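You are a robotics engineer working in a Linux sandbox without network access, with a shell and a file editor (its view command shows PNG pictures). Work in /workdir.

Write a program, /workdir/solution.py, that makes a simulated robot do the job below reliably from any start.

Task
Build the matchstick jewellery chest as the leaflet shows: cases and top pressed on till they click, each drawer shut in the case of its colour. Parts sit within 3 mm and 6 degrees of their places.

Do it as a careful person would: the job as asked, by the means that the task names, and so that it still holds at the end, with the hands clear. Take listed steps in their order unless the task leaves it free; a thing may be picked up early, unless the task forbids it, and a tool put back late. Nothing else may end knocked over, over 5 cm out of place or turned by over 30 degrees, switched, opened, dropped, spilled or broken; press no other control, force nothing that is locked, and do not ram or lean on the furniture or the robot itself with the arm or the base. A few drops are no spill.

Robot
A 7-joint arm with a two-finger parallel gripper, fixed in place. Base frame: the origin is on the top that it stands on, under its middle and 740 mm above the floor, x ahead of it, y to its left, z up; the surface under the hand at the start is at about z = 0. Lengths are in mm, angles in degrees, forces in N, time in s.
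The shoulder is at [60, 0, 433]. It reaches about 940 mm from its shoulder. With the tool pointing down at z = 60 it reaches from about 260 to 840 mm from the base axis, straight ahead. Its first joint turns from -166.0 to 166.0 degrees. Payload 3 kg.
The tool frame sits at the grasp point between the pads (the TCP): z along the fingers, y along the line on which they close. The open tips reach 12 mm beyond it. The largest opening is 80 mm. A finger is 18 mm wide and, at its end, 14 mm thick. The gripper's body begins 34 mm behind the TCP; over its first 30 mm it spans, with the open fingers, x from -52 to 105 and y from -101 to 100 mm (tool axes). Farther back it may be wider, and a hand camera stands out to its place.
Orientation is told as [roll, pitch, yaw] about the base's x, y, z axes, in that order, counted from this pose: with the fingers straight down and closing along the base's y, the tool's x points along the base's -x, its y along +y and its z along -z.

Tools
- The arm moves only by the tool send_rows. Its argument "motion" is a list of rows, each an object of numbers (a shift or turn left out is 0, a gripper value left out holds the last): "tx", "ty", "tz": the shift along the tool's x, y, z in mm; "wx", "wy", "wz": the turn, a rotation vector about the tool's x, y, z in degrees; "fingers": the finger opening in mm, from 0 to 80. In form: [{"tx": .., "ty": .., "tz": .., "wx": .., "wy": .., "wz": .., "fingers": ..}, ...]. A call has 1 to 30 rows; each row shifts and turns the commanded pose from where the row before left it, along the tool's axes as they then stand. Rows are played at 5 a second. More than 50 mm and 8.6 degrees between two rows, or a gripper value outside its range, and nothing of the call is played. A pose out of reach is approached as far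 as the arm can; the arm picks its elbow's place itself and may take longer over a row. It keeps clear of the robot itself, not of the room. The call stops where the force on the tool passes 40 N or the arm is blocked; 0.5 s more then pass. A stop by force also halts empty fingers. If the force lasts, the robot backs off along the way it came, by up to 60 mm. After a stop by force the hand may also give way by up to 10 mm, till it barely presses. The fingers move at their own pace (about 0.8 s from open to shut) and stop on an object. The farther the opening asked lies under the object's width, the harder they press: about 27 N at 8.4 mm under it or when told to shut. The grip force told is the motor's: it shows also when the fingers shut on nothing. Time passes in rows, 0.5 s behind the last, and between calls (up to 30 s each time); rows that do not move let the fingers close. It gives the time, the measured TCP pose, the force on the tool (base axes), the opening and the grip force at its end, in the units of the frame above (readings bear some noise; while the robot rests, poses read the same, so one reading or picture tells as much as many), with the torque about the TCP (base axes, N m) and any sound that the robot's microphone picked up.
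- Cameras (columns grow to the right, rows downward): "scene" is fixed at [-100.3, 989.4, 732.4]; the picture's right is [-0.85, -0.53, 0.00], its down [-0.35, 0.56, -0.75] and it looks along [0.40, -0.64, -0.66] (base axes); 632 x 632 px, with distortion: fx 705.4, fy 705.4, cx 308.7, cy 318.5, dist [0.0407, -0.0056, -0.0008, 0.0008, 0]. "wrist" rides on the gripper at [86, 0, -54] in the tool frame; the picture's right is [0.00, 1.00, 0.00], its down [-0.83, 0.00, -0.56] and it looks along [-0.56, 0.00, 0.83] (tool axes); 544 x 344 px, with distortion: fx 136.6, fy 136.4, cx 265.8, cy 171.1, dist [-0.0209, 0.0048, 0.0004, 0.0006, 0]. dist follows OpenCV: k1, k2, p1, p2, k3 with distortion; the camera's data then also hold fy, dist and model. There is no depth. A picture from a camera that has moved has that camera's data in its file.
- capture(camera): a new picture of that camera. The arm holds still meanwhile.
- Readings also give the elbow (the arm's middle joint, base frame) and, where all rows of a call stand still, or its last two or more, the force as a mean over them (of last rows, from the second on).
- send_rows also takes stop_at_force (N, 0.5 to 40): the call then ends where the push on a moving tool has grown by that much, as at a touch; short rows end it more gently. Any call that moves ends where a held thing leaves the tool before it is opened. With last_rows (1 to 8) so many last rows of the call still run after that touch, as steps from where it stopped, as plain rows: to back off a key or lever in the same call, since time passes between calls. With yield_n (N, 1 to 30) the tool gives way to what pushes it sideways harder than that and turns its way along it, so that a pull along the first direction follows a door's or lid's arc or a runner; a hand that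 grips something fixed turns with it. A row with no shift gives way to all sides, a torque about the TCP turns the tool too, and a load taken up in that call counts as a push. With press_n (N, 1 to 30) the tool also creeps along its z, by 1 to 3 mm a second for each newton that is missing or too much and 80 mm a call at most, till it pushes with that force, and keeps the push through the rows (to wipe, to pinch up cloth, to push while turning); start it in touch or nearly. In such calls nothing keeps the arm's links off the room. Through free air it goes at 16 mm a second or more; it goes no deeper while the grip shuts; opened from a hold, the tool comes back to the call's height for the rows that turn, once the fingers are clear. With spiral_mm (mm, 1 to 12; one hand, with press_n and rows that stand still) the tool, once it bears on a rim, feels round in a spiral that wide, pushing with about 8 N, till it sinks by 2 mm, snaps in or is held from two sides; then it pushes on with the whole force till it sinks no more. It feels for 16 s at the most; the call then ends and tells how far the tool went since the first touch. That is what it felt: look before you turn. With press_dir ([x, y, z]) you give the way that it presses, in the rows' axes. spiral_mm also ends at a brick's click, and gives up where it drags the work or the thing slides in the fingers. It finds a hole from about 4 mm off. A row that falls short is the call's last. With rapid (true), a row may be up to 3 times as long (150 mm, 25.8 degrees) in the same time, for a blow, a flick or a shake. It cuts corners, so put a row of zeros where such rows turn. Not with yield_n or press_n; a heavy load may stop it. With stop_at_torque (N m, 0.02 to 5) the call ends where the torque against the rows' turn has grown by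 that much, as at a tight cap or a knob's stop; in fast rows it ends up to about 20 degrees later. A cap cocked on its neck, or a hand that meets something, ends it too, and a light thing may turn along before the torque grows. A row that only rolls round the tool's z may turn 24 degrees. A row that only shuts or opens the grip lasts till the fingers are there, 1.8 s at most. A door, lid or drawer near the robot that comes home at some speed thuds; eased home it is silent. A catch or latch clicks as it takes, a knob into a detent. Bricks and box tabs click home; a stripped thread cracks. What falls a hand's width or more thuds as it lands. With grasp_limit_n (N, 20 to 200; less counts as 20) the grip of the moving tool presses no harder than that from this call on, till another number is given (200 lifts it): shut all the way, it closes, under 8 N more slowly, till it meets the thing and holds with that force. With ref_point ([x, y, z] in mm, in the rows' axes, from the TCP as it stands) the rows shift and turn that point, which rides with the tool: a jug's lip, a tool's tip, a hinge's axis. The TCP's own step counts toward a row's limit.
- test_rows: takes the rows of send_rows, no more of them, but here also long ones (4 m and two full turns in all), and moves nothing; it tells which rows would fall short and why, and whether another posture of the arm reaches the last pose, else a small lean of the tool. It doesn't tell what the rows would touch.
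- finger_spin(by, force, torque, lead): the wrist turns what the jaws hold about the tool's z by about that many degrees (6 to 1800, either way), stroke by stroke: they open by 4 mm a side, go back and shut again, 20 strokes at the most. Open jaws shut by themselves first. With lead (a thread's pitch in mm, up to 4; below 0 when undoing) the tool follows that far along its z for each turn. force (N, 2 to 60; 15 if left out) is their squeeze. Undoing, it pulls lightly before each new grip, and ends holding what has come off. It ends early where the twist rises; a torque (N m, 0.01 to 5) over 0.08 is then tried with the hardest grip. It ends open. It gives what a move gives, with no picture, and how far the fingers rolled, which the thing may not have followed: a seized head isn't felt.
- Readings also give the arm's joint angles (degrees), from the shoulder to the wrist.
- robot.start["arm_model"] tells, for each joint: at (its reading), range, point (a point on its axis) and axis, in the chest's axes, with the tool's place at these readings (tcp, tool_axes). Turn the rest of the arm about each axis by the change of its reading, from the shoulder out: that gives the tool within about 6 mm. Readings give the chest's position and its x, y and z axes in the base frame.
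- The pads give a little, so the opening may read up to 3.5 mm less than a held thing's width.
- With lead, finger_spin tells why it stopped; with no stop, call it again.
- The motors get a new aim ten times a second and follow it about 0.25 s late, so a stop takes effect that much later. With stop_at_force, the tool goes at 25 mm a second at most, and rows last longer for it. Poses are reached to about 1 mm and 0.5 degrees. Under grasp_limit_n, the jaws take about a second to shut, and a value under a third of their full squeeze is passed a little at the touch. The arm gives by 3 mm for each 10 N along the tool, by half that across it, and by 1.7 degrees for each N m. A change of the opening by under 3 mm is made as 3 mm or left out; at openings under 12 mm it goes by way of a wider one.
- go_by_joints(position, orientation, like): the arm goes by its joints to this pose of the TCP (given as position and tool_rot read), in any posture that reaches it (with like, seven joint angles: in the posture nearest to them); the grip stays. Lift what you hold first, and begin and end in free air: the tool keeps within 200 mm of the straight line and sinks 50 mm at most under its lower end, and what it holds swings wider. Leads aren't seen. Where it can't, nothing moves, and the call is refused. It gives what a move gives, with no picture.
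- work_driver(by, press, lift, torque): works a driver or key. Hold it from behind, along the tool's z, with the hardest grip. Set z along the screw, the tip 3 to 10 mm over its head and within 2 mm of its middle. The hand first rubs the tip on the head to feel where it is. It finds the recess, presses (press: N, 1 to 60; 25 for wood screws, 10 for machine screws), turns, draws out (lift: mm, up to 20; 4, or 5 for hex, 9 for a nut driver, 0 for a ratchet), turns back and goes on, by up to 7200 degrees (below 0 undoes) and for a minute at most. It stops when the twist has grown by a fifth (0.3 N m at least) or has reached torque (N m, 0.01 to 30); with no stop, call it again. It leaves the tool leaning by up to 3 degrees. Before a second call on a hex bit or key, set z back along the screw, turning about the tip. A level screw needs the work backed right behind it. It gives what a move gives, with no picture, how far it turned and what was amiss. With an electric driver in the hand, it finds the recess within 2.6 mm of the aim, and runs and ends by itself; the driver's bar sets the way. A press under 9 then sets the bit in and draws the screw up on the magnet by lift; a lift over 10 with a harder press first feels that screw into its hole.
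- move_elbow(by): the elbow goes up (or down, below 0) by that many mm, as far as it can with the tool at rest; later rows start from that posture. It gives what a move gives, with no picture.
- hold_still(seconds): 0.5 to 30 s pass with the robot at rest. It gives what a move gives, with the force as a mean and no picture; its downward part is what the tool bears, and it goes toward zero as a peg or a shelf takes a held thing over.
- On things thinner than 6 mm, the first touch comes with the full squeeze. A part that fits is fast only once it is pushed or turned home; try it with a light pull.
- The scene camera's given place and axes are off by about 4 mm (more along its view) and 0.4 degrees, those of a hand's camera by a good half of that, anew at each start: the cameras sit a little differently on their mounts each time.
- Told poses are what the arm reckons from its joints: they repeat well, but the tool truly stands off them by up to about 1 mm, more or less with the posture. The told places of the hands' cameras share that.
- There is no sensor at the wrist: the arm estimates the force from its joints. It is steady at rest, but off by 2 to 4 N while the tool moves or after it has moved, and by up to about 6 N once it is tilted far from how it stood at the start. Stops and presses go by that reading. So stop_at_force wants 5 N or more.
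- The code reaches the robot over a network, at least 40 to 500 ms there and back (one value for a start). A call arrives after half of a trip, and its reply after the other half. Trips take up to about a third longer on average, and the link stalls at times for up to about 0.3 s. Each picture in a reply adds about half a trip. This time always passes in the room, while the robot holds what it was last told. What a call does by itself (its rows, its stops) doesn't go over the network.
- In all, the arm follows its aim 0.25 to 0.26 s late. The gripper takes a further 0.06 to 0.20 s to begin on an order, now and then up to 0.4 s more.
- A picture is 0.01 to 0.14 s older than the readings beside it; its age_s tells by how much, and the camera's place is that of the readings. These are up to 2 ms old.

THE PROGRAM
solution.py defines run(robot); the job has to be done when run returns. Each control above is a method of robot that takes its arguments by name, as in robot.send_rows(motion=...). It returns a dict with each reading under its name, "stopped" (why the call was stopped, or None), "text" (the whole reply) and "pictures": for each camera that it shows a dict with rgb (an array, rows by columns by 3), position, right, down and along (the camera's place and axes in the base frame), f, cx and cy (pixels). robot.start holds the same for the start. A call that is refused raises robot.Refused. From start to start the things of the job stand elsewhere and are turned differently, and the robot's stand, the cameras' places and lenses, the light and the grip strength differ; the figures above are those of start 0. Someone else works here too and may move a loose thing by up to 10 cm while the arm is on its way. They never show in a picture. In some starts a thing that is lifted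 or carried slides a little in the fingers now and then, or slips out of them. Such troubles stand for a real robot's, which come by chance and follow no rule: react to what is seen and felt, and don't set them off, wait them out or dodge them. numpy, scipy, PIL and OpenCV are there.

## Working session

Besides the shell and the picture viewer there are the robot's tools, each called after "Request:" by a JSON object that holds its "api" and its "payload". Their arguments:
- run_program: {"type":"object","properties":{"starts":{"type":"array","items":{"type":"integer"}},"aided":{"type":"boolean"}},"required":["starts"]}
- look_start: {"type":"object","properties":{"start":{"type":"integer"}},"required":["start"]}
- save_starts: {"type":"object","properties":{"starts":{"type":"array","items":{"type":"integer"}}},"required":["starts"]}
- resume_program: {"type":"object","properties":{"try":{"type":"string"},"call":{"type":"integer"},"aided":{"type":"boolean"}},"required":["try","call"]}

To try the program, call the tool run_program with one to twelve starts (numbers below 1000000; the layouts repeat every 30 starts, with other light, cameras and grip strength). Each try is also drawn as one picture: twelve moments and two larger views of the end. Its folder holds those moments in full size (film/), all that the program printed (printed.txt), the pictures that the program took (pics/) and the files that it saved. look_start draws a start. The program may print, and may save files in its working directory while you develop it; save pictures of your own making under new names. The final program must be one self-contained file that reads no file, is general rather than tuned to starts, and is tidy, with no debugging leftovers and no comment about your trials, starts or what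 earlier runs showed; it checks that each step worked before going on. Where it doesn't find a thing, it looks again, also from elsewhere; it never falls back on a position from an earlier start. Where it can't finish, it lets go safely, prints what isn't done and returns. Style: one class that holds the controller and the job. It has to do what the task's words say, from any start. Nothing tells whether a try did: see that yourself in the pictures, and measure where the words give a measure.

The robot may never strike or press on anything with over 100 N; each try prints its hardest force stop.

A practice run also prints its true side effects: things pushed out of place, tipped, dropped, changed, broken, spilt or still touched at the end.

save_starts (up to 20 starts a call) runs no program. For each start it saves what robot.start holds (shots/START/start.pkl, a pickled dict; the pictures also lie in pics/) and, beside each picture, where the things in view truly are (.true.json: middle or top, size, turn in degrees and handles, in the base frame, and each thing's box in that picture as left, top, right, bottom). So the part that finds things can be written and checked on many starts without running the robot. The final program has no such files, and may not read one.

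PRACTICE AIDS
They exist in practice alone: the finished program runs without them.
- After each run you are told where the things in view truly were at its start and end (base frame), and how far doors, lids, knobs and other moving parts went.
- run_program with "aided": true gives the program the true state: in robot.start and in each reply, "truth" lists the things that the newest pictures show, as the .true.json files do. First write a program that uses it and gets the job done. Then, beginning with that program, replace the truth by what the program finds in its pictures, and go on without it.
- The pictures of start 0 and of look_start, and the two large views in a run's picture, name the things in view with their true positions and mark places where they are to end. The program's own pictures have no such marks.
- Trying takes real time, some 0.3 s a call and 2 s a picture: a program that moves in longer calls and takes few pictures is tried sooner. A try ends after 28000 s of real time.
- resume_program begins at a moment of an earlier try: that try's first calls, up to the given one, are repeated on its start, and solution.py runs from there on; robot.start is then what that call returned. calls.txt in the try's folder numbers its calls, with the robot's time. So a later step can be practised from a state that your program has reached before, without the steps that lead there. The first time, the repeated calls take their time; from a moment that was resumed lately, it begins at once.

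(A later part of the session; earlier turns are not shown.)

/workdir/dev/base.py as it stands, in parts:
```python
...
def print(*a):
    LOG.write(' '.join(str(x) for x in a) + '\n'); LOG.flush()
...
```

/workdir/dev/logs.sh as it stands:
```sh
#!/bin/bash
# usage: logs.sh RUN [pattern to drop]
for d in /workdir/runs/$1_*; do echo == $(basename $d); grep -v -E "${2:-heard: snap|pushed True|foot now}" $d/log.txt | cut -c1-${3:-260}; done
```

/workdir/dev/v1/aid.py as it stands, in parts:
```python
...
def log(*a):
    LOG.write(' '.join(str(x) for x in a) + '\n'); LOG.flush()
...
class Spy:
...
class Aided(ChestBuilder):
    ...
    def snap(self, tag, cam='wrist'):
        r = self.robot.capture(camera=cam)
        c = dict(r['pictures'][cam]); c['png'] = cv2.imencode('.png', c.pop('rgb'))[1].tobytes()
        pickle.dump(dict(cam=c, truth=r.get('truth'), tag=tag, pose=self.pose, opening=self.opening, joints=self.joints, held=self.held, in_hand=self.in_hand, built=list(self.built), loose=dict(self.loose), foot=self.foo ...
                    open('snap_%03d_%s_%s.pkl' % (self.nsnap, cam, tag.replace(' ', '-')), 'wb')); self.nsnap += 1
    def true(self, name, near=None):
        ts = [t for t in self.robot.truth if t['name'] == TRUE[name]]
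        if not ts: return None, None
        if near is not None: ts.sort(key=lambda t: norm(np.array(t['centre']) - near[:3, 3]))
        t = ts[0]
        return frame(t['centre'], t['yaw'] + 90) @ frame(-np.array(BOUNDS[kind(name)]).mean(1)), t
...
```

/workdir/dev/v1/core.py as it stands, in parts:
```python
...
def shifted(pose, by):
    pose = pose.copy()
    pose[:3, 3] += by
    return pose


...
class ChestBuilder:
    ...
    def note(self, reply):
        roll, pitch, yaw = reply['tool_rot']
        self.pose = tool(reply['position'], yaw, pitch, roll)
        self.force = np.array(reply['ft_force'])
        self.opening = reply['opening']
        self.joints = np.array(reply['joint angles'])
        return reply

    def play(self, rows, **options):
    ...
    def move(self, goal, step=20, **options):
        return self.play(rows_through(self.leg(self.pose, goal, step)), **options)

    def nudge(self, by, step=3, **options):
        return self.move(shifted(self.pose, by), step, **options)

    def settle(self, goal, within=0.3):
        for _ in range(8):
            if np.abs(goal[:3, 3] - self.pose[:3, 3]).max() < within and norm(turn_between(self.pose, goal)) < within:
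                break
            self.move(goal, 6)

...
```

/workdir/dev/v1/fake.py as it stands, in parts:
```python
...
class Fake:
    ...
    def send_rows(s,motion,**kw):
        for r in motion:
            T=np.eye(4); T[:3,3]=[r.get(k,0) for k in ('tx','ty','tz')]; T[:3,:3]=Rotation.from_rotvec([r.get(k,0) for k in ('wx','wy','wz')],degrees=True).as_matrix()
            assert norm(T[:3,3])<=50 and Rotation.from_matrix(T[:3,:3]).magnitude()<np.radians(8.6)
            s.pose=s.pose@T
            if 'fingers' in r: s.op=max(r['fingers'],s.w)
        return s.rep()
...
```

```bash
cd /workdir; dev/logs.sh 017 'heard: snap|pushed |foot now|DONE|travel|held thing left' | sed 's/np.float64//g; s/array//g'
```

```text
== 017_start0
  SLID blue case [ -0.4   0.  -12. ] turn 1 tilt 0 t 138.2
  SLID red drawer [ 2.  -0.   0.3] turn -0 tilt 0 t 343.0
TROUBLE green drawer the green drawer left the fingers #341 t 416
   DROP after 5s, 90 mm; hand [-98.1  75.4  66.3] lies (([-88., 112.,   9.]), 'yaw', (357.0), 'tilt', 0, [27.0, 46.0])
  MOVED yellow drawer by [-94.   28.   -0.5] turn -0 tilt 0 now at [ -46.  -117.    -0.5] t 591.5
  SLID yellow drawer [ 0.6  0.3 -0.1] turn -0 tilt 3 t 622.6
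  SLID mirror [-0.5 -0.8 -3. ] turn -0 tilt 0 t 708.3
END
== 017_start11
  MOVED blue drawer by [-11.  -63.5  -0.5] turn 4 tilt 0 now at [ -63.  -308.5   -0.5] t 381.3
  SLID blue drawer [-1.8 -0.4 -0. ] turn -0 tilt 0 t 427.7
END
== 017_start12
  SLID green drawer [-0.4  0.2 -3. ] turn -0 tilt 4 t 285.1
END
== 017_start2
TROUBLE blue case the blue case left the fingers #106 t 137
   DROP after 6s, 101 mm; hand [-44.  100.3 102. ] lies (([-46., 133.,  17.]), 'yaw', (0.0), 'tilt', 0, [27.0, 61.0])
  #151 test would fall short: row 9 (row 9: the arm is stretched; short by 27.0 mm and 15.0 degrees; no clear posture reaches the last pose from here)
  #152 test would fall short: row 7 (row 7: the arm is stretched; short by 26.0 mm and 10.0 degrees; no clear posture reaches the last pose from here)
  #153 test would fall short: row 8 (row 8: the arm is stretched; short by 32.0 mm and 25.0 degrees; no clear posture reaches the last pose from here)
  #154 test would fall short: row 8 (row 8: the arm is stretched; short by 22.0 mm and 10.0 degrees; no clear posture reaches the last pose from here)
  #155 test would fall short: row 8 (row 8: the arm is stretched; short by 27.0 mm and 9.0 degrees; no clear posture reaches the last pose from here)
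  #156 test would fall short: row 8 (row 8: the arm is stretched; short by 31.0 mm and 10.0 degrees; no clear posture reaches the last pose from here)
TROUBLE yellow case no free way for the arm #156 t 193
  #160 test would fall short: row 9 (row 9: the arm is stretched; short by 26.0 mm and 12.0 degrees; no clear posture reaches the last pose from here)
  #161 test would fall short: row 10 (row 10: the arm is stretched; short by 34.0 mm and 23.0 degrees; no clear posture reaches the last pose from here)
  #162 test would fall short: row 8 (row 8: the arm is stretched; short by 23.0 mm and 14.0 degrees; no clear posture reaches the last pose from here)
  #163 test would fall short: row 7 (row 7: the arm is stretched; short by 26.0 mm and 7.0 degrees; no clear posture reaches the last pose from here)
  #164 test would fall short: row 7 (row 7: the arm is stretched; short by 24.0 mm and 13.0 degrees; no clear posture reaches the last pose from here)
  #165 test would fall short: row 10 (row 10: the arm is stretched; short by 43.0 mm and 21.0 degrees; no clear posture reaches the last pose from here)
TROUBLE yellow case no free way for the arm #165 t 200
  #169 test would fall short: row 9 (row 9: the arm is stretched; short by 28.0 mm and 14.0 degrees; no clear posture reaches the last pose from here)
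  #170 test would fall short: row 8 (row 8: the arm is stretched; short by 26.0 mm and 13.0 degrees; no clear posture reaches the last pose from here)
  #171 test would fall short: row 7, 8 (row 7: the arm is stretched; short by 14.0 mm and 9.0 degrees; no clear posture reaches the last pose from here)
  #172 test would fall short: row 8 (row 8: the arm is stretched; short by 26.0 mm and 13.0 degrees; no clear posture reaches the last pose from here)
  #173 test would fall short: row 9 (row 9: the arm is stretched; short by 27.0 mm and 21.0 degrees; no clear posture reaches the last pose from here)
  #174 test would fall short: row 8 (row 8: the arm is stretched; short by 26.0 mm and 16.0 degrees; no clear posture reaches the last pose from here)
TROUBLE yellow case no free way for the arm #174 t 209
TROUBLE top not seated #246 t 300
== 017_start3
  SLID yellow drawer [-0.8  0.9  0.2] turn 0 tilt 3 t 518.3
  tower tilt 2
TROUBLE yellow drawer not seated #509 t 535
  tower tilt 6
  tower tilt 6
TROUBLE mirror not seated #554 t 581
  tower tilt 6
  tower tilt 6
TROUBLE left cone not seated #595 t 622
  tower tilt 6
  tower tilt 6
TROUBLE right cone not seated #640 t 667
END
== 017_start4
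  SLID blue drawer [ 0.8 -0.5  1.3] turn -1 tilt 6 t 460.8
  tower tilt 5
TROUBLE blue drawer not seated #447 t 474
  tower tilt 6
  tower tilt 6
  tower tilt 6
TROUBLE yellow drawer not seated #537 t 575
  tower tilt 6
  tower tilt 6
  #572 613s send_rows [305.0, 425.3, 244.8] [1.4, -1.1, 6.5] 5.3 ['stops so far: 1, the hardest at 42 N', 'stopped in row 1: the force on the tool passed its limit at 42 N (the readings are from after the stop); the commanded pose is now the measured one']
TROUBLE mirror the arm was stopped on its way #572 t 613
  #573 615s hold_still [304.8, 425.3, 244.9] [1.2, -0.4, 3.1] 5.3 ['stops so far: 1, the hardest at 42 N']
== 017_start5
  SLID green drawer [-0.6  0.8 -2.4] turn -0 tilt 2 t 312.2
TROUBLE blue drawer the blue drawer left the fingers #383 t 393
   DROP after 8s, 324 mm; hand [110.8  19.6 107.5] lies (([ 96., -22.,   9.]), 'yaw', (0.0), 'tilt', 0, [27.0, 46.0])
  SLID left cone [-1.7  0.5  0. ] turn -45 tilt 1 t 623.9
END
== 017_start6
END
== 017_start7
  SLID top [ 0.   0.4 -3.9] turn 0 tilt 0 t 187.7
  SLID green drawer [-1.5 -0.8  4.9] turn -0 tilt 17 t 318.0
  tower tilt 4
TROUBLE green drawer not seated #334 t 335
  SLID yellow drawer [-0.4  0.5 -6.1] turn -0 tilt 5 t 449.1
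TROUBLE left cone the left cone left the fingers #542 t 572
   DROP after 6s, 206 mm; hand [  84.6 -126.   173.6] lies (([  41.7, -123.7,    7. ]), 'yaw', (16.000000000000007), 'tilt', 104, [18.0, 49.0])
  SLID right cone [-0.1 -0.2 -0.6] turn -21 tilt 9 t 594.6
  SLID right cone [-0.2  0.1 -0.7] turn -21 tilt 9 t 601.7
  #583 614s send_rows [475.7, 157.9, 243.3] [0.2, -1.0, -0.7] 30.2 ['heard: thud']
TROUBLE right cone not seated #584 t 614
END
== 017_start8
  MOVED blue case by [-36. -50.  -0.] turn -5 tilt 0 now at [-86. 110.  -0.] t 26.0
END
```

```bash
cd /workdir; cat > dev/data.py <<'E'
import glob,pickle,cv2,numpy as np
from PIL import Image
def load(f):
    s=pickle.load(open(f,'rb')); c=s['cam']; c['rgb']=cv2.imdecode(np.frombuffer(c.pop('png'),np.uint8),1); s['file']=f; return s
def files(run,start,pat='*'): return sorted(glob.glob(f'/workdir/runs/{run:03d}_start{start}/snap_*_{pat}.pkl'))
def save(ims,cols,f='/workdir/tmp/a.png'):
    h=max(i.shape[0] for i in ims); w=max(i.shape[1] for i in ims)
    M=np.zeros((h*((len(ims)+cols-1)//cols),w*cols,3),np.uint8)
    for k,i in enumerate(ims): M[(k//cols)*h:(k//cols)*h+i.shape[0],(k%cols)*w:(k%cols)*w+i.shape[1]]=i
    Image.fromarray(M).save(f)
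def up(im,s): return cv2.resize(im,None,fx=s,fy=s,interpolation=cv2.INTER_CUBIC)
E
cat > tmp/a.py <<'E'
import sys; sys.path.insert(0,'/workdir/dev')
from data import *
ims=[]
for run,st in ((17,0),(17,7),(17,3),(16,9)):
    for pat,k in (('grasp-green-case',0),('chest-blue-case',1),('chest-top',1),('chest-green-drawer',1),('chest-mirror',1),('chest-left-cone',1)):
        f=files(run,st,pat)
        ims.append(up(load(f[k])['cam']['rgb'][50:280,166:366],1.4) if len(f)>k else np.zeros((10,10,3),np.uint8))
save(ims,6)
E
python3 tmp/a.py; du -sh runs; df -h . | tail -1
```

```text
964M	runs
/dev/vda        252G  2.4G   79G   3% /
```

View /workdir/tmp/a.png

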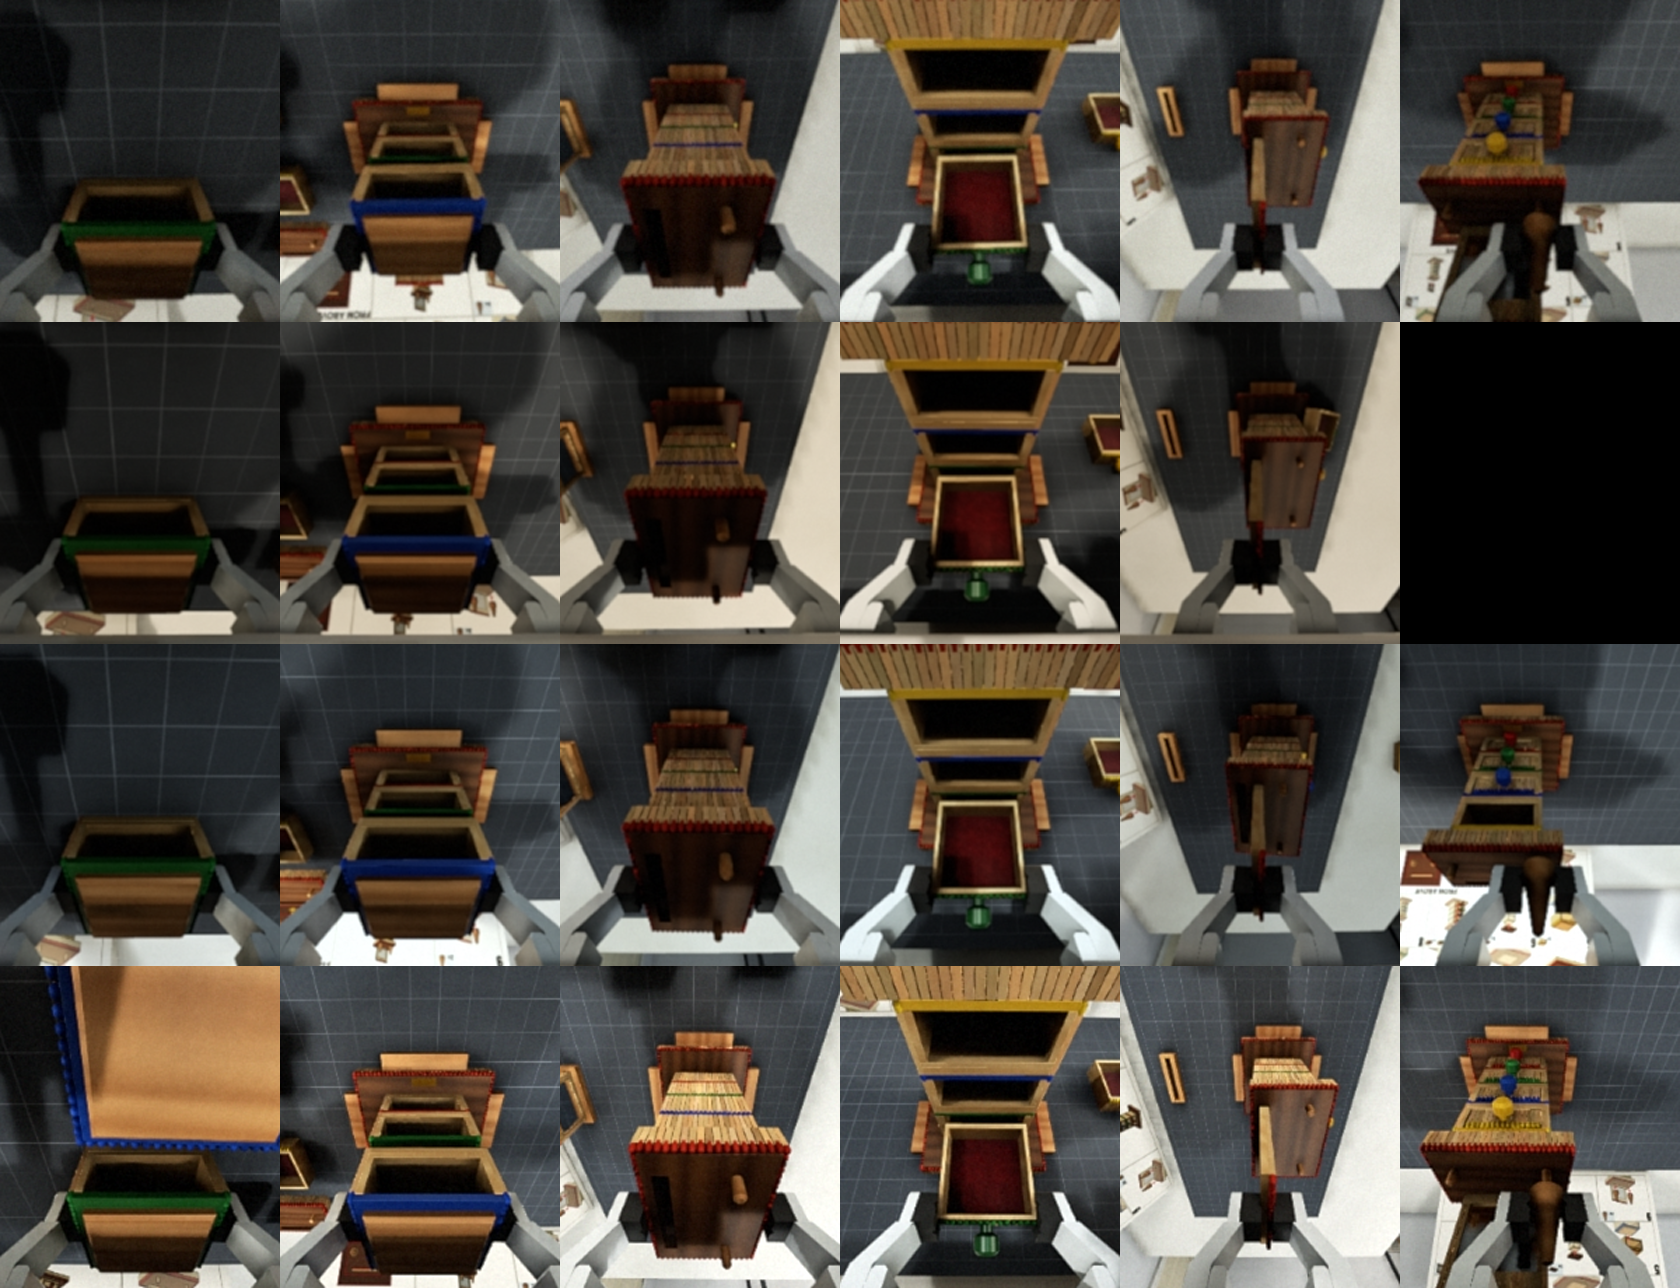

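```bash
cd /workdir; cat > tmp/a.py <<'E'
import sys; sys.path.insert(0,'/workdir/dev')
from data import *
for pat in ('chest-yellow-drawer','chest-mirror','chest-left-cone'):
    for f in files(17,6,pat):
        s=pickle.load(open(f,'rb')); print(f[-45:],s['call'],s['pose'][:3,3])
E
python3 tmp/a.py; grep -c . runs/017_start6/calls.txt
cat > dev/v1/tol.py <<'E'
def run(robot):
    b = Aided(Spy(robot)); b.note(robot.send_rows(motion=[{}]))
    s = pickle.load(open('/workdir/runs/017_start6/SNAP', 'rb')) if False else None
    P = shifted(b.pose, (2, 0, 0)) if MODE == 'drawer' else b.pose.copy()
    log('base', P[:3, 3])
    if MODE == 'drawer':
        for dy, dz in ((0, 0), (0, .8), (0, 1.3), (0, 1.8), (0, 2.5), (0, -.8), (0, -1.3), (0, -1.8), (0, -2.5), (1, 0), (1.5, 0), (2.2, 0), (-1, 0), (-1.5, 0), (-2.2, 0)):
            b.settle(shifted(P, (0, dy, dz)), .25)
            b.settle(shifted(P, (4, dy, dz)), .3); b.settle(shifted(P, (8, dy, dz)), .3); b.snap('tol')
            t = b.true('top')[1]; d = b.true('yellow drawer')[1]
            log(dy, dz, (b.pose - P)[:3, 3], b.force, 'top', t['centre'], t['tilt'], 'drawer', d['centre'], d['tilt'], d['yaw'])
            b.move(shifted(P, (0, dy, dz)), 3)
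    else:
        offs = {'mirror': ((0, 0), (.6, 0), (1.1, 0), (1.7, 0), (-.6, 0), (-1.1, 0), (-1.7, 0), (0, 1), (0, 1.6), (0, 2.3), (0, -1), (0, -1.6), (0, -2.3)),
                'cone': ((0, 0), (.8, 0), (1.4, 0), (2, 0), (2.8, 0), (-.8, 0), (-1.4, 0), (-2, 0), (-2.8, 0), (0, 1.4), (0, 2), (0, -1.4), (0, -2))}[MODE]
        for dx, dy in offs:
            b.settle(shifted(P, (dx, dy, 0)), .25); f0 = b.force[2]; out = []
            for k in range(7 if MODE == 'mirror' else 9):
                b.nudge((0, 0, -1.5)); out.append('%.1f/%.0f' % (b.pose[2, 3] - P[2, 3], b.force[2] - f0))
                if b.force[2] - f0 > 5: break
            log(dx, dy, (b.pose - P)[:2, 3], *out)
            b.move(shifted(P, (dx, dy, 3)), 3)
E
```

```text
start6/snap_062_wrist_chest-yellow-drawer.pkl 471 [186.5 424.6 163.6]
start6/snap_063_wrist_chest-yellow-drawer.pkl 473 [201.8 424.9 155.4]
start6/snap_064_wrist_chest-yellow-drawer.pkl 487 [214.3 425.4 155.8]
ns/017_start6/snap_068_wrist_chest-mirror.pkl 511 [306.9 424.6 261.2]
ns/017_start6/snap_069_wrist_chest-mirror.pkl 520 [307.2 425.7 243.8]
017_start6/snap_073_wrist_chest-left-cone.pkl 557 [273.7 451.  223.6]
017_start6/snap_074_wrist_chest-left-cone.pkl 561 [274.9 452.3 207. ]
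621
```

```bash
cd /workdir; sed -i "/s = pickle.load/d" dev/v1/tol.py; sed -i "s/P = shifted(b.pose, (2, 0, 0)) if MODE == 'drawer' else b.pose.copy()/P = b.pose.copy(); P[:2, 3] = {'drawer': (203.8, 425), 'mirror': (306.5, 425), 'cone': (275.3, 452)}[MODE]/" dev/v1/tol.py; (cat dev/v1/core.py dev/v1/aid.py dev/v1/tol.py; echo "MODE='drawer'") > solution.py
```

```text
(no output)
```

Request:
{"api": "resume_program", "payload": {"try": "runs/017_start6", "call": 473, "aided": true}}

```text
start 6: the program ran to its end; ended at 798 s after 343 calls; force stops 0; side effects: chest drawer yellow is still touched; picture: runs/018_start6/film.png
truly, at the start (base frame, mm): red little drawer middle [328.0, 180.0, 36.0], turned -90.0 degrees; green little drawer middle [228.0, 280.0, 36.0], turned -90.0 degrees; blue little drawer middle [228.0, 180.0, 36.0], turned -90.0 degrees; yellow little drawer middle [328.0, 280.0, 36.0], turned -90.0 degrees; little mirror middle [429.0, 425.0, 60.0], turned -90.0 degrees; ring cone middle [425.0, 175.0, 45.0], turned -90.0 degrees; ring cone middle [425.0, 120.0, 45.0], turned -90.0 degrees; red drawer case middle [237.0, 705.0, 44.0], turned -90.0 degrees; green drawer case middle [367.0, 585.0, 44.0], turned -90.0 degrees; blue drawer case middle [237.0, 585.0, 44.0], turned -90.0 degrees; yellow drawer case middle [367.0, 705.0, 44.0], turned -90.0 degrees; chest top middle [425.0, 265.0, 40.0], turned -90.0 degrees; chest foot middle [287.0, 425.0, 36.0], turned -90.0 degrees
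truly, at the end (base frame, mm): red little drawer middle [278.0, 425.0, 58.0], turned -90.0 degrees; green little drawer middle [279.0, 424.0, 88.0], turned -90.0 degrees; blue little drawer middle [279.0, 424.0, 118.0], turned -90.0 degrees; yellow little drawer middle [222.0, 422.0, 151.0], turned -90.0 degrees; little mirror middle [429.0, 425.0, 60.0], turned -90.0 degrees; ring cone middle [425.0, 175.0, 45.0], turned -90.0 degrees; ring cone middle [425.0, 120.0, 45.0], turned -90.0 degrees; red drawer case middle [287.0, 425.0, 58.0], turned -90.0 degrees; green drawer case middle [287.0, 425.0, 88.0], turned -90.0 degrees; blue drawer case middle [287.0, 425.0, 118.0], turned -90.0 degrees; yellow drawer case middle [287.0, 425.0, 148.0], turned -90.0 degrees; chest top middle [287.0, 425.0, 174.0], turned -90.0 degrees; chest foot middle [287.0, 425.0, 36.0], turned -90.0 degrees; drawer work board middle [317.0, 425.0, 19.0], turned -90.0 degrees; jewellery chest leaflet middle [593.0, 424.0, 133.0], turned -90.0 degrees
```

```bash
cd /workdir; cat runs/018_start6/log.txt; (cat dev/v1/core.py dev/v1/aid.py dev/v1/tol.py; echo "MODE='mirror'") > solution.py
```

```text
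base [203.8 425.  155.6]
0 0 [ 8.8 -0.6  0. ] [-3.8 -1.1  4. ] top [287.0, 425.0, 174.0] 0 drawer [231.0, 424.0, 149.0] 0 -90.0
0 0.8 [7.9 0.  0.9] [-2.6 -0.7  1. ] top [287.0, 425.0, 174.0] 0 drawer [230.0, 425.0, 149.0] 0 -90.0
0 1.3 [8.  0.  1.3] [-1.8 -1.1  2.5] top [288.0, 425.0, 175.0] 1 drawer [230.0, 425.0, 150.0] 0 -90.0
0 1.8 [8.1 0.1 1.5] [-1.3 -0.9  3.7] top [289.0, 425.0, 175.0] 1 drawer [230.0, 425.0, 150.0] 0 -90.0
0 2.5 [ 7.9 -0.8  3.1] [-1.5 -0.4  1.2] top [289.0, 424.0, 176.0] 1 drawer [230.0, 424.0, 152.0] 0 -90.0
0 -0.8 [ 8.2  0.  -0.8] [-2.7 -1.3  7. ] top [287.0, 425.0, 174.0] 0 drawer [230.0, 425.0, 148.0] 0 -90.0
0 -1.3 [ 8.6 -0.4 -0.9] [-1.8 -0.1  3.6] top [286.0, 425.0, 174.0] 0 drawer [231.0, 424.0, 148.0] 1 -90.0
0 -1.8 [ 7.5 -0.2 -1.8] [-1.9 -1.7  3.3] top [286.0, 425.0, 174.0] 0 drawer [230.0, 424.0, 147.0] 2 -90.0
0 -2.5 [ 8.3  0.  -2.6] [-6.4  2.   9.1] top [293.0, 425.0, 176.0] 2 drawer [231.0, 425.0, 148.0] 5 -90.0
1 0 [7.5 1.6 0.1] [-2.2 -2.1  3.4] top [291.0, 425.0, 175.0] 2 drawer [230.0, 426.0, 150.0] 5 -90.0
1.5 0 [ 8.2  1.7 -0.2] [-0.7 -1.7  2.4] top [292.0, 426.0, 176.0] 2 drawer [230.0, 426.0, 150.0] 5 -90.0
2.2 0 [8.1 2.1 0.2] [-2.7 -2.7  4.1] top [292.0, 426.0, 175.0] 2 drawer [230.0, 427.0, 150.0] 5 -90.0
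-1 0 [ 8.  -1.4  0. ] [-1.9 -0.1  0.8] top [292.0, 424.0, 176.0] 2 drawer [230.0, 423.0, 150.0] 5 -90.0
-1.5 0 [ 8.1 -1.3  0. ] [-2.9  1.1  4.5] top [292.0, 424.0, 176.0] 2 drawer [230.0, 423.0, 150.0] 5 -90.0
-2.2 0 [ 8.3 -2.6 -0.5] [-2.5  1.3  2.1] top [291.0, 422.0, 176.0] 2 drawer [230.0, 422.0, 150.0] 5 -90.0
```

Request:
{"api": "resume_program", "payload": {"try": "runs/017_start6", "call": 520, "aided": true}}

```text
start 6: the program ran to its end; ended at 715 s after 172 calls; force stops 0; side effects: chest mirror is still touched; picture: runs/019_start6/film.png
truly, at the start (base frame, mm): red little drawer middle [328.0, 180.0, 36.0], turned -90.0 degrees; green little drawer middle [228.0, 280.0, 36.0], turned -90.0 degrees; blue little drawer middle [228.0, 180.0, 36.0], turned -90.0 degrees; yellow little drawer middle [328.0, 280.0, 36.0], turned -90.0 degrees; little mirror middle [429.0, 425.0, 60.0], turned -90.0 degrees; ring cone middle [425.0, 175.0, 45.0], turned -90.0 degrees; ring cone middle [425.0, 120.0, 45.0], turned -90.0 degrees; red drawer case middle [237.0, 705.0, 44.0], turned -90.0 degrees; green drawer case middle [367.0, 585.0, 44.0], turned -90.0 degrees; blue drawer case middle [237.0, 585.0, 44.0], turned -90.0 degrees; yellow drawer case middle [367.0, 705.0, 44.0], turned -90.0 degrees; chest top middle [425.0, 265.0, 40.0], turned -90.0 degrees; chest foot middle [287.0, 425.0, 36.0], turned -90.0 degrees
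truly, at the end (base frame, mm): red little drawer middle [278.0, 425.0, 58.0], turned -90.0 degrees; green little drawer middle [279.0, 425.0, 88.0], turned -90.0 degrees; blue little drawer middle [278.0, 425.0, 118.0], turned -90.0 degrees; yellow little drawer middle [277.0, 424.0, 148.0], turned -90.0 degrees; little mirror middle [305.0, 423.0, 213.0], turned -90.0 degrees; ring cone middle [425.0, 175.0, 45.0], turned -90.0 degrees; ring cone middle [425.0, 120.0, 45.0], turned -90.0 degrees; red drawer case middle [287.0, 425.0, 58.0], turned -90.0 degrees; green drawer case middle [287.0, 425.0, 88.0], turned -90.0 degrees; blue drawer case middle [287.0, 425.0, 118.0], turned -90.0 degrees; yellow drawer case middle [287.0, 425.0, 148.0], turned -90.0 degrees; chest top middle [287.0, 425.0, 174.0], turned -90.0 degrees; chest foot middle [287.0, 425.0, 36.0], turned -90.0 degrees; drawer work board middle [317.0, 425.0, 19.0], turned -90.0 degrees; jewellery chest leaflet middle [593.0, 424.0, 133.0], turned -90.0 degrees
```

```bash
cd /workdir; cat runs/019_start6/log.txt; (cat dev/v1/core.py dev/v1/aid.py dev/v1/tol.py; echo "MODE='cone'") > solution.py
```

```text
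base [306.5 425.  243.8]
0 0 [ 0.2 -0.2] -1.2/1 -2.7/1 -4.3/1 -5.4/0 -7.7/-0 -8.5/0 -10.5/4
0.6 0 [0.8 0.4] -1.2/-1 -3.5/-2 -4.9/-1 -6.4/0 -7.6/-0 -9.3/-0 -10.6/-1
1.1 0 [ 1.1 -0.2] -2.1/1 -3.1/2 -3.3/3 -3.5/8
1.7 0 [2.3 0.4] -2.0/1 -2.8/2 -3.3/4 -3.6/7
-0.6 0 [-0.4  0.5] -1.5/0 -2.7/2 -2.8/6
-1.1 0 [-0.2  0.7] -1.4/-2 -2.5/-0 -2.6/4 -2.8/6
-1.7 0 [-1.  0.] -1.5/-1 -2.6/2 -2.7/5
0 1 [0.  1.5] -1.9/-1 -2.7/-0 -3.1/2 -3.2/6
0 1.6 [-0.4  2.5] -2.0/-0 -2.7/0 -2.8/4 -2.9/6
0 2.3 [0.2 3.5] -2.0/0 -2.6/1 -2.8/4 -2.8/6
0 -1 [ 0.3 -0.6] -1.5/0 -2.5/0 -3.3/3 -5.8/1 -7.5/1 -8.8/-0 -10.6/0
0 -1.6 [ 0.  -0.8] -1.0/-0 -2.8/-2 -3.2/0 -5.3/0 -7.4/-1 -8.3/-1 -10.7/-1
0 -2.3 [ 0.4 -2.4] -1.8/0 -2.5/2 -2.8/6
```

Request:
{"api": "resume_program", "payload": {"try": "runs/017_start6", "call": 561, "aided": true}}

```text
start 6: the program ran to its end; ended at 791 s after 208 calls; force stops 0; side effects: chest cone0 is still touched; picture: runs/020_start6/film.png
truly, at the start (base frame, mm): red little drawer middle [328.0, 180.0, 36.0], turned -90.0 degrees; green little drawer middle [228.0, 280.0, 36.0], turned -90.0 degrees; blue little drawer middle [228.0, 180.0, 36.0], turned -90.0 degrees; yellow little drawer middle [328.0, 280.0, 36.0], turned -90.0 degrees; little mirror middle [429.0, 425.0, 60.0], turned -90.0 degrees; ring cone middle [425.0, 175.0, 45.0], turned -90.0 degrees; ring cone middle [425.0, 120.0, 45.0], turned -90.0 degrees; red drawer case middle [237.0, 705.0, 44.0], turned -90.0 degrees; green drawer case middle [367.0, 585.0, 44.0], turned -90.0 degrees; blue drawer case middle [237.0, 585.0, 44.0], turned -90.0 degrees; yellow drawer case middle [367.0, 705.0, 44.0], turned -90.0 degrees; chest top middle [425.0, 265.0, 40.0], turned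 -90.0 degrees; chest foot middle [287.0, 425.0, 36.0], turned -90.0 degrees
truly, at the end (base frame, mm): red little drawer middle [278.0, 425.0, 58.0], turned -90.0 degrees; green little drawer middle [279.0, 425.0, 88.0], turned -90.0 degrees; blue little drawer middle [278.0, 425.0, 118.0], turned -90.0 degrees; yellow little drawer middle [278.0, 424.0, 148.0], turned -90.0 degrees; little mirror middle [305.0, 425.0, 201.0], turned -90.0 degrees; ring cone middle [275.0, 448.0, 208.0], turned -135.0 degrees; ring cone middle [425.0, 120.0, 45.0], turned -90.0 degrees; red drawer case middle [287.0, 425.0, 58.0], turned -90.0 degrees; green drawer case middle [287.0, 425.0, 88.0], turned -90.0 degrees; blue drawer case middle [287.0, 425.0, 118.0], turned -89.0 degrees; yellow drawer case middle [287.0, 425.0, 148.0], turned -90.0 degrees; chest top middle [287.0, 425.0, 174.0], turned -90.0 degrees; chest foot middle [287.0, 425.0, 36.0], turned -90.0 degrees; drawer work board middle [317.0, 425.0, 19.0], turned -90.0 degrees; jewellery chest leaflet middle [593.0, 424.0, 133.0], turned -90.0 degrees
```

```bash
cd /workdir; cat runs/020_start6/log.txt
```

```text
base [275.3 452.  207.1]
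0 0 [ 0.5 -0.2] -1.7/1 -2.7/1 -4.2/2 -5.7/2 -7.3/2 -9.3/1 -10.4/1 -12.2/2 -13.5/3
0.8 0 [0.  0.4] -1.6/0 -3.2/1 -4.8/-1 -6.4/1 -7.5/-0 -9.0/-1 -11.2/0 -12.1/0 -13.8/-0
1.4 0 [ 1.1 -0.2] -1.0/-1 -2.5/-1 -4.1/0 -5.0/-0 -6.5/2 -8.7/2 -10.5/1 -11.1/1 -13.8/0
2 0 [ 2.2 -0.2] -1.0/-0 -2.1/0 -3.4/1 -5.4/0 -5.8/3 -5.9/6
2.8 0 [2.4 0.8] -1.1/0 -2.7/1 -4.2/1 -5.2/2 -5.6/6
-0.8 0 [-0.3  0.1] -1.2/-0 -2.8/0 -4.8/-1 -5.7/0 -6.1/1 -10.0/-0 -11.2/-0 -12.1/-0 -13.6/-0
-1.4 0 [-0.6  0.4] -1.4/-1 -3.0/-0 -4.7/-1 -5.5/-0 -6.2/2 -6.6/5 -10.8/-0 -11.9/1 -13.8/-0
-2 0 [-1.   0.5] -2.1/-1 -3.2/-0 -4.9/-0 -5.7/1 -6.2/3 -9.3/0 -10.9/0 -12.0/0 -13.5/1
-2.8 0 [-1.9  1. ] -1.6/-0 -2.7/1 -4.3/1 -4.7/3 -5.4/5
0 1.4 [0.1 2.3] -1.1/-1 -3.1/-1 -4.2/-1 -5.7/-0 -6.2/3 -6.2/8
0 2 [0.6 2.5] -1.4/-0 -2.4/-1 -3.8/-1 -5.4/-2 -5.7/4 -5.9/7
0 -1.4 [-0.3  0. ] -1.2/-1 -3.0/0 -4.0/0 -5.7/1 -6.1/3 -6.3/6
0 -2 [-0.6 -0.9] -1.5/1 -2.7/0 -4.2/2 -4.5/4 -5.4/5 -5.7/7
```

```bash
cd /workdir; cat > dev/v1/servo.py <<'E'
def run(robot):
    b = Aided(Spy(robot)); b.note(robot.send_rows(motion=[{}]))
    b.nudge((0, 0, 15)); P = b.pose.copy(); R = P[:3, :3]; c = np.zeros(3)
    def row(d): return dict(zip(('tx', 'ty', 'tz'), map(float, R.T @ np.array(d, float))))
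    def go(ds, tail=0):
        nonlocal c
        b.play([row(d) for d in ds] + [{}] * tail); c = c + np.sum(ds, 0); return (b.pose - P)[:3, 3] - c
    for ax in (0, 1, 2):
        e = np.eye(3)[ax]
        log('axis', ax, *[go([e * s]) for s in [.5] * 5 + [-.5] * 10 + [.5] * 5])
    log('hold', go([(0, 4, 0)]), *[go([(0, 0, 0)]) for k in range(4)])
    rng = np.random.default_rng(0)
    for name in ('plain', 'plain+2', 'dither', 'fromabove', 'dither2'):
        E = []
        for k in range(10):
            d = rng.normal(0, 4, 3) - c
            if name == 'plain': e = go([d])
            if name == 'plain+2': e = go([d], 3)
            if name == 'fromabove': e = go([d + (0, 0, 6)] + [(0, 0, 0)] + [(0, 0, -2)] * 3)
            if name.startswith('dither'):
                a = np.array([1, 1, 1.]) if name == 'dither' else np.array([1, -.6, .5])
                pts = [a * s for s in (2, 2, -1.6, -1.6, 1.2, 1.2, -.8, -.8, .5, .5, -.25, -.25, 0)]
                e = go([d + pts[0]] + list(np.diff(pts, axis=0)))
            E.append(e)
        log(name, 'mean', np.mean(E, 0).round(2).tolist(), 'std', np.std(E, 0).round(2).tolist(), *E[:5])
E
cat dev/v1/core.py dev/v1/aid.py dev/v1/servo.py > solution.py
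```

```text
(no output)
```

Request:
{"api": "resume_program", "payload": {"try": "runs/017_start6", "call": 561, "aided": true}}

```text
start 6: the program ran to its end; ended at 770 s after 117 calls; force stops 0; side effects: chest cone0 is still touched; picture: runs/021_start6/film.png
truly, at the start (base frame, mm): red little drawer middle [328.0, 180.0, 36.0], turned -90.0 degrees; green little drawer middle [228.0, 280.0, 36.0], turned -90.0 degrees; blue little drawer middle [228.0, 180.0, 36.0], turned -90.0 degrees; yellow little drawer middle [328.0, 280.0, 36.0], turned -90.0 degrees; little mirror middle [429.0, 425.0, 60.0], turned -90.0 degrees; ring cone middle [425.0, 175.0, 45.0], turned -90.0 degrees; ring cone middle [425.0, 120.0, 45.0], turned -90.0 degrees; red drawer case middle [237.0, 705.0, 44.0], turned -90.0 degrees; green drawer case middle [367.0, 585.0, 44.0], turned -90.0 degrees; blue drawer case middle [237.0, 585.0, 44.0], turned -90.0 degrees; yellow drawer case middle [367.0, 705.0, 44.0], turned -90.0 degrees; chest top middle [425.0, 265.0, 40.0], turned -90.0 degrees; chest foot middle [287.0, 425.0, 36.0], turned -90.0 degrees
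truly, at the end (base frame, mm): red little drawer middle [278.0, 425.0, 58.0], turned -90.0 degrees; green little drawer middle [279.0, 425.0, 88.0], turned -90.0 degrees; blue little drawer middle [278.0, 425.0, 118.0], turned -90.0 degrees; yellow little drawer middle [278.0, 424.0, 148.0], turned -90.0 degrees; little mirror middle [306.0, 425.0, 202.0], turned -90.0 degrees; ring cone middle [277.0, 450.0, 228.0], turned -135.0 degrees; ring cone middle [425.0, 120.0, 45.0], turned -90.0 degrees; red drawer case middle [287.0, 425.0, 58.0], turned -90.0 degrees; green drawer case middle [287.0, 425.0, 88.0], turned -90.0 degrees; blue drawer case middle [287.0, 425.0, 118.0], turned -90.0 degrees; yellow drawer case middle [287.0, 425.0, 148.0], turned -90.0 degrees; chest top middle [287.0, 425.0, 174.0], turned -90.0 degrees; chest foot middle [287.0, 425.0, 36.0], turned -90.0 degrees; drawer work board middle [317.0, 425.0, 19.0], turned -90.0 degrees; jewellery chest leaflet middle [593.0, 424.0, 133.0], turned -90.0 degrees
```

```bash
cd /workdir; sed 's/  */ /g; s/\[ /[/g' runs/021_start6/log.txt
```

```text
axis 0 [-0.5 0. -0.2] [0.1 0.3 -0.2] [-0.4 0.2 -0.2] [-0.1 0.7 -0.4] [-0.6 0.6 -0.4] [-0.1 0.6 -0.4] [-0.5 0.3 -0.2] [0. 0.3 -0.2] [-0.5 -0.2 -0.2] [0. -0.1 -0.1] [-0.6 -0.5 -0.4] [-0.1 -0.4 -0.4] [-0.9 0.3 -0.7] [-0.3 0.2 -0.7] [-0.3 -0.1 0.5] [-0.8 0. 0.2] [-0.1 0.4 0. ] [-0.5 0.3 0. ] [-0.4 0.4 0.1] [-0.9 0.3 0.1]
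axis 1 [-0.9 -0.2 0.1] [-0.1 -0.1 -0.1] [-0.3 0.3 -0.2] [-0.3 -0.2 -0.1] [-0.7 0.3 -0.2] [-0.2 -0.3 -0.2] [-0.2 0.3 -0.2] [-0.2 -0.2 -0.2] [-0.2 0.3 -0.2] [-0.2 0.8 -0.2] [-0.5 0.1 -0.3] [-0.5 0.7 -0.3] [-0.5 0. -0.5] [-0.5 0.5 -0.5] [-0.1 0.1 -0.2] [-0.1 -0.4 -0.3] [-0.3 0.2 -0.4] [-0.3 -0.3 -0.4] [-0.9 0.1 -0.6] [-0.9 -0.5 -0.6]
axis 2 [0.3 -0.1 0. ] [0.3 -0.2 -0.6] [0.2 0. 0. ] [0.2 0. -0.5] [0. -0.4 0. ] [0. -0.4 0.4] [0.1 0. -0.2] [0.2 -0.1 0.3] [0.1 -0.1 -0.2] [0.2 -0.2 0.4] [0. -0.1 -0.1] [0. -0.1 0.6] [0.1 -0.2 -0.2] [0. -0.2 0.4] [0.1 -0.1 -0.3] [0.1 -0.1 0.3] [0.2 -0.1 -0.4] [0. -0.3 0.4] [0. -0.3 -0.2] [0. -0.1 0.1]
hold [-0.2 -0.1 -0.2] [-0.3 -0.1 -0.1] [-0.3 -0.1 -0.1] [-0.3 -0.1 -0.1] [-0.3 -0.1 -0.1]
plain mean [-0.31, 0.1, -0.17] std [0.33, 0.23, 0.22] [-0.1 0.1 0.1] [-0.7 0.2 -0.1] [-0.4 -0.3 -0.4] [-0. -0. 0.2] [-0.1 -0.1 -0.2]
plain+2 mean [-0.16, 0.12, -0.07] std [0.2, 0.19, 0.25] [0.1 0.2 0.3] [0.1 0.4 0.1] [-0.4 0. -0.5] [-0.2 0.2 -0.2] [-0.2 0.2 0. ]
dither mean [0.22, 0.23, 0.03] std [0.56, 0.24, 0.41] [-0.6 0.2 -0.3] [-0.5 -0.1 0.3] [-0.2 0.2 -0.4] [-0.4 0.5 -0.6] [0.6 0.4 0.6]
fromabove mean [0.92, 0.27, 0.14] std [0.46, 0.2, 0.36] [1.6 -0.1 0.6] [0.5 0.4 0.6] [1.7 0.3 0.2] [0.7 0.3 0.4] [0.7 0.3 -0.1]
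dither2 mean [1.16, 0.12, 0.12] std [0.43, 0.25, 0.26] [0.9 0.3 -0.5] [0.4 -0.2 0.2] [0.8 0.4 0.1] [0.9 0.2 0.1] [1. -0.3 0.3]
```

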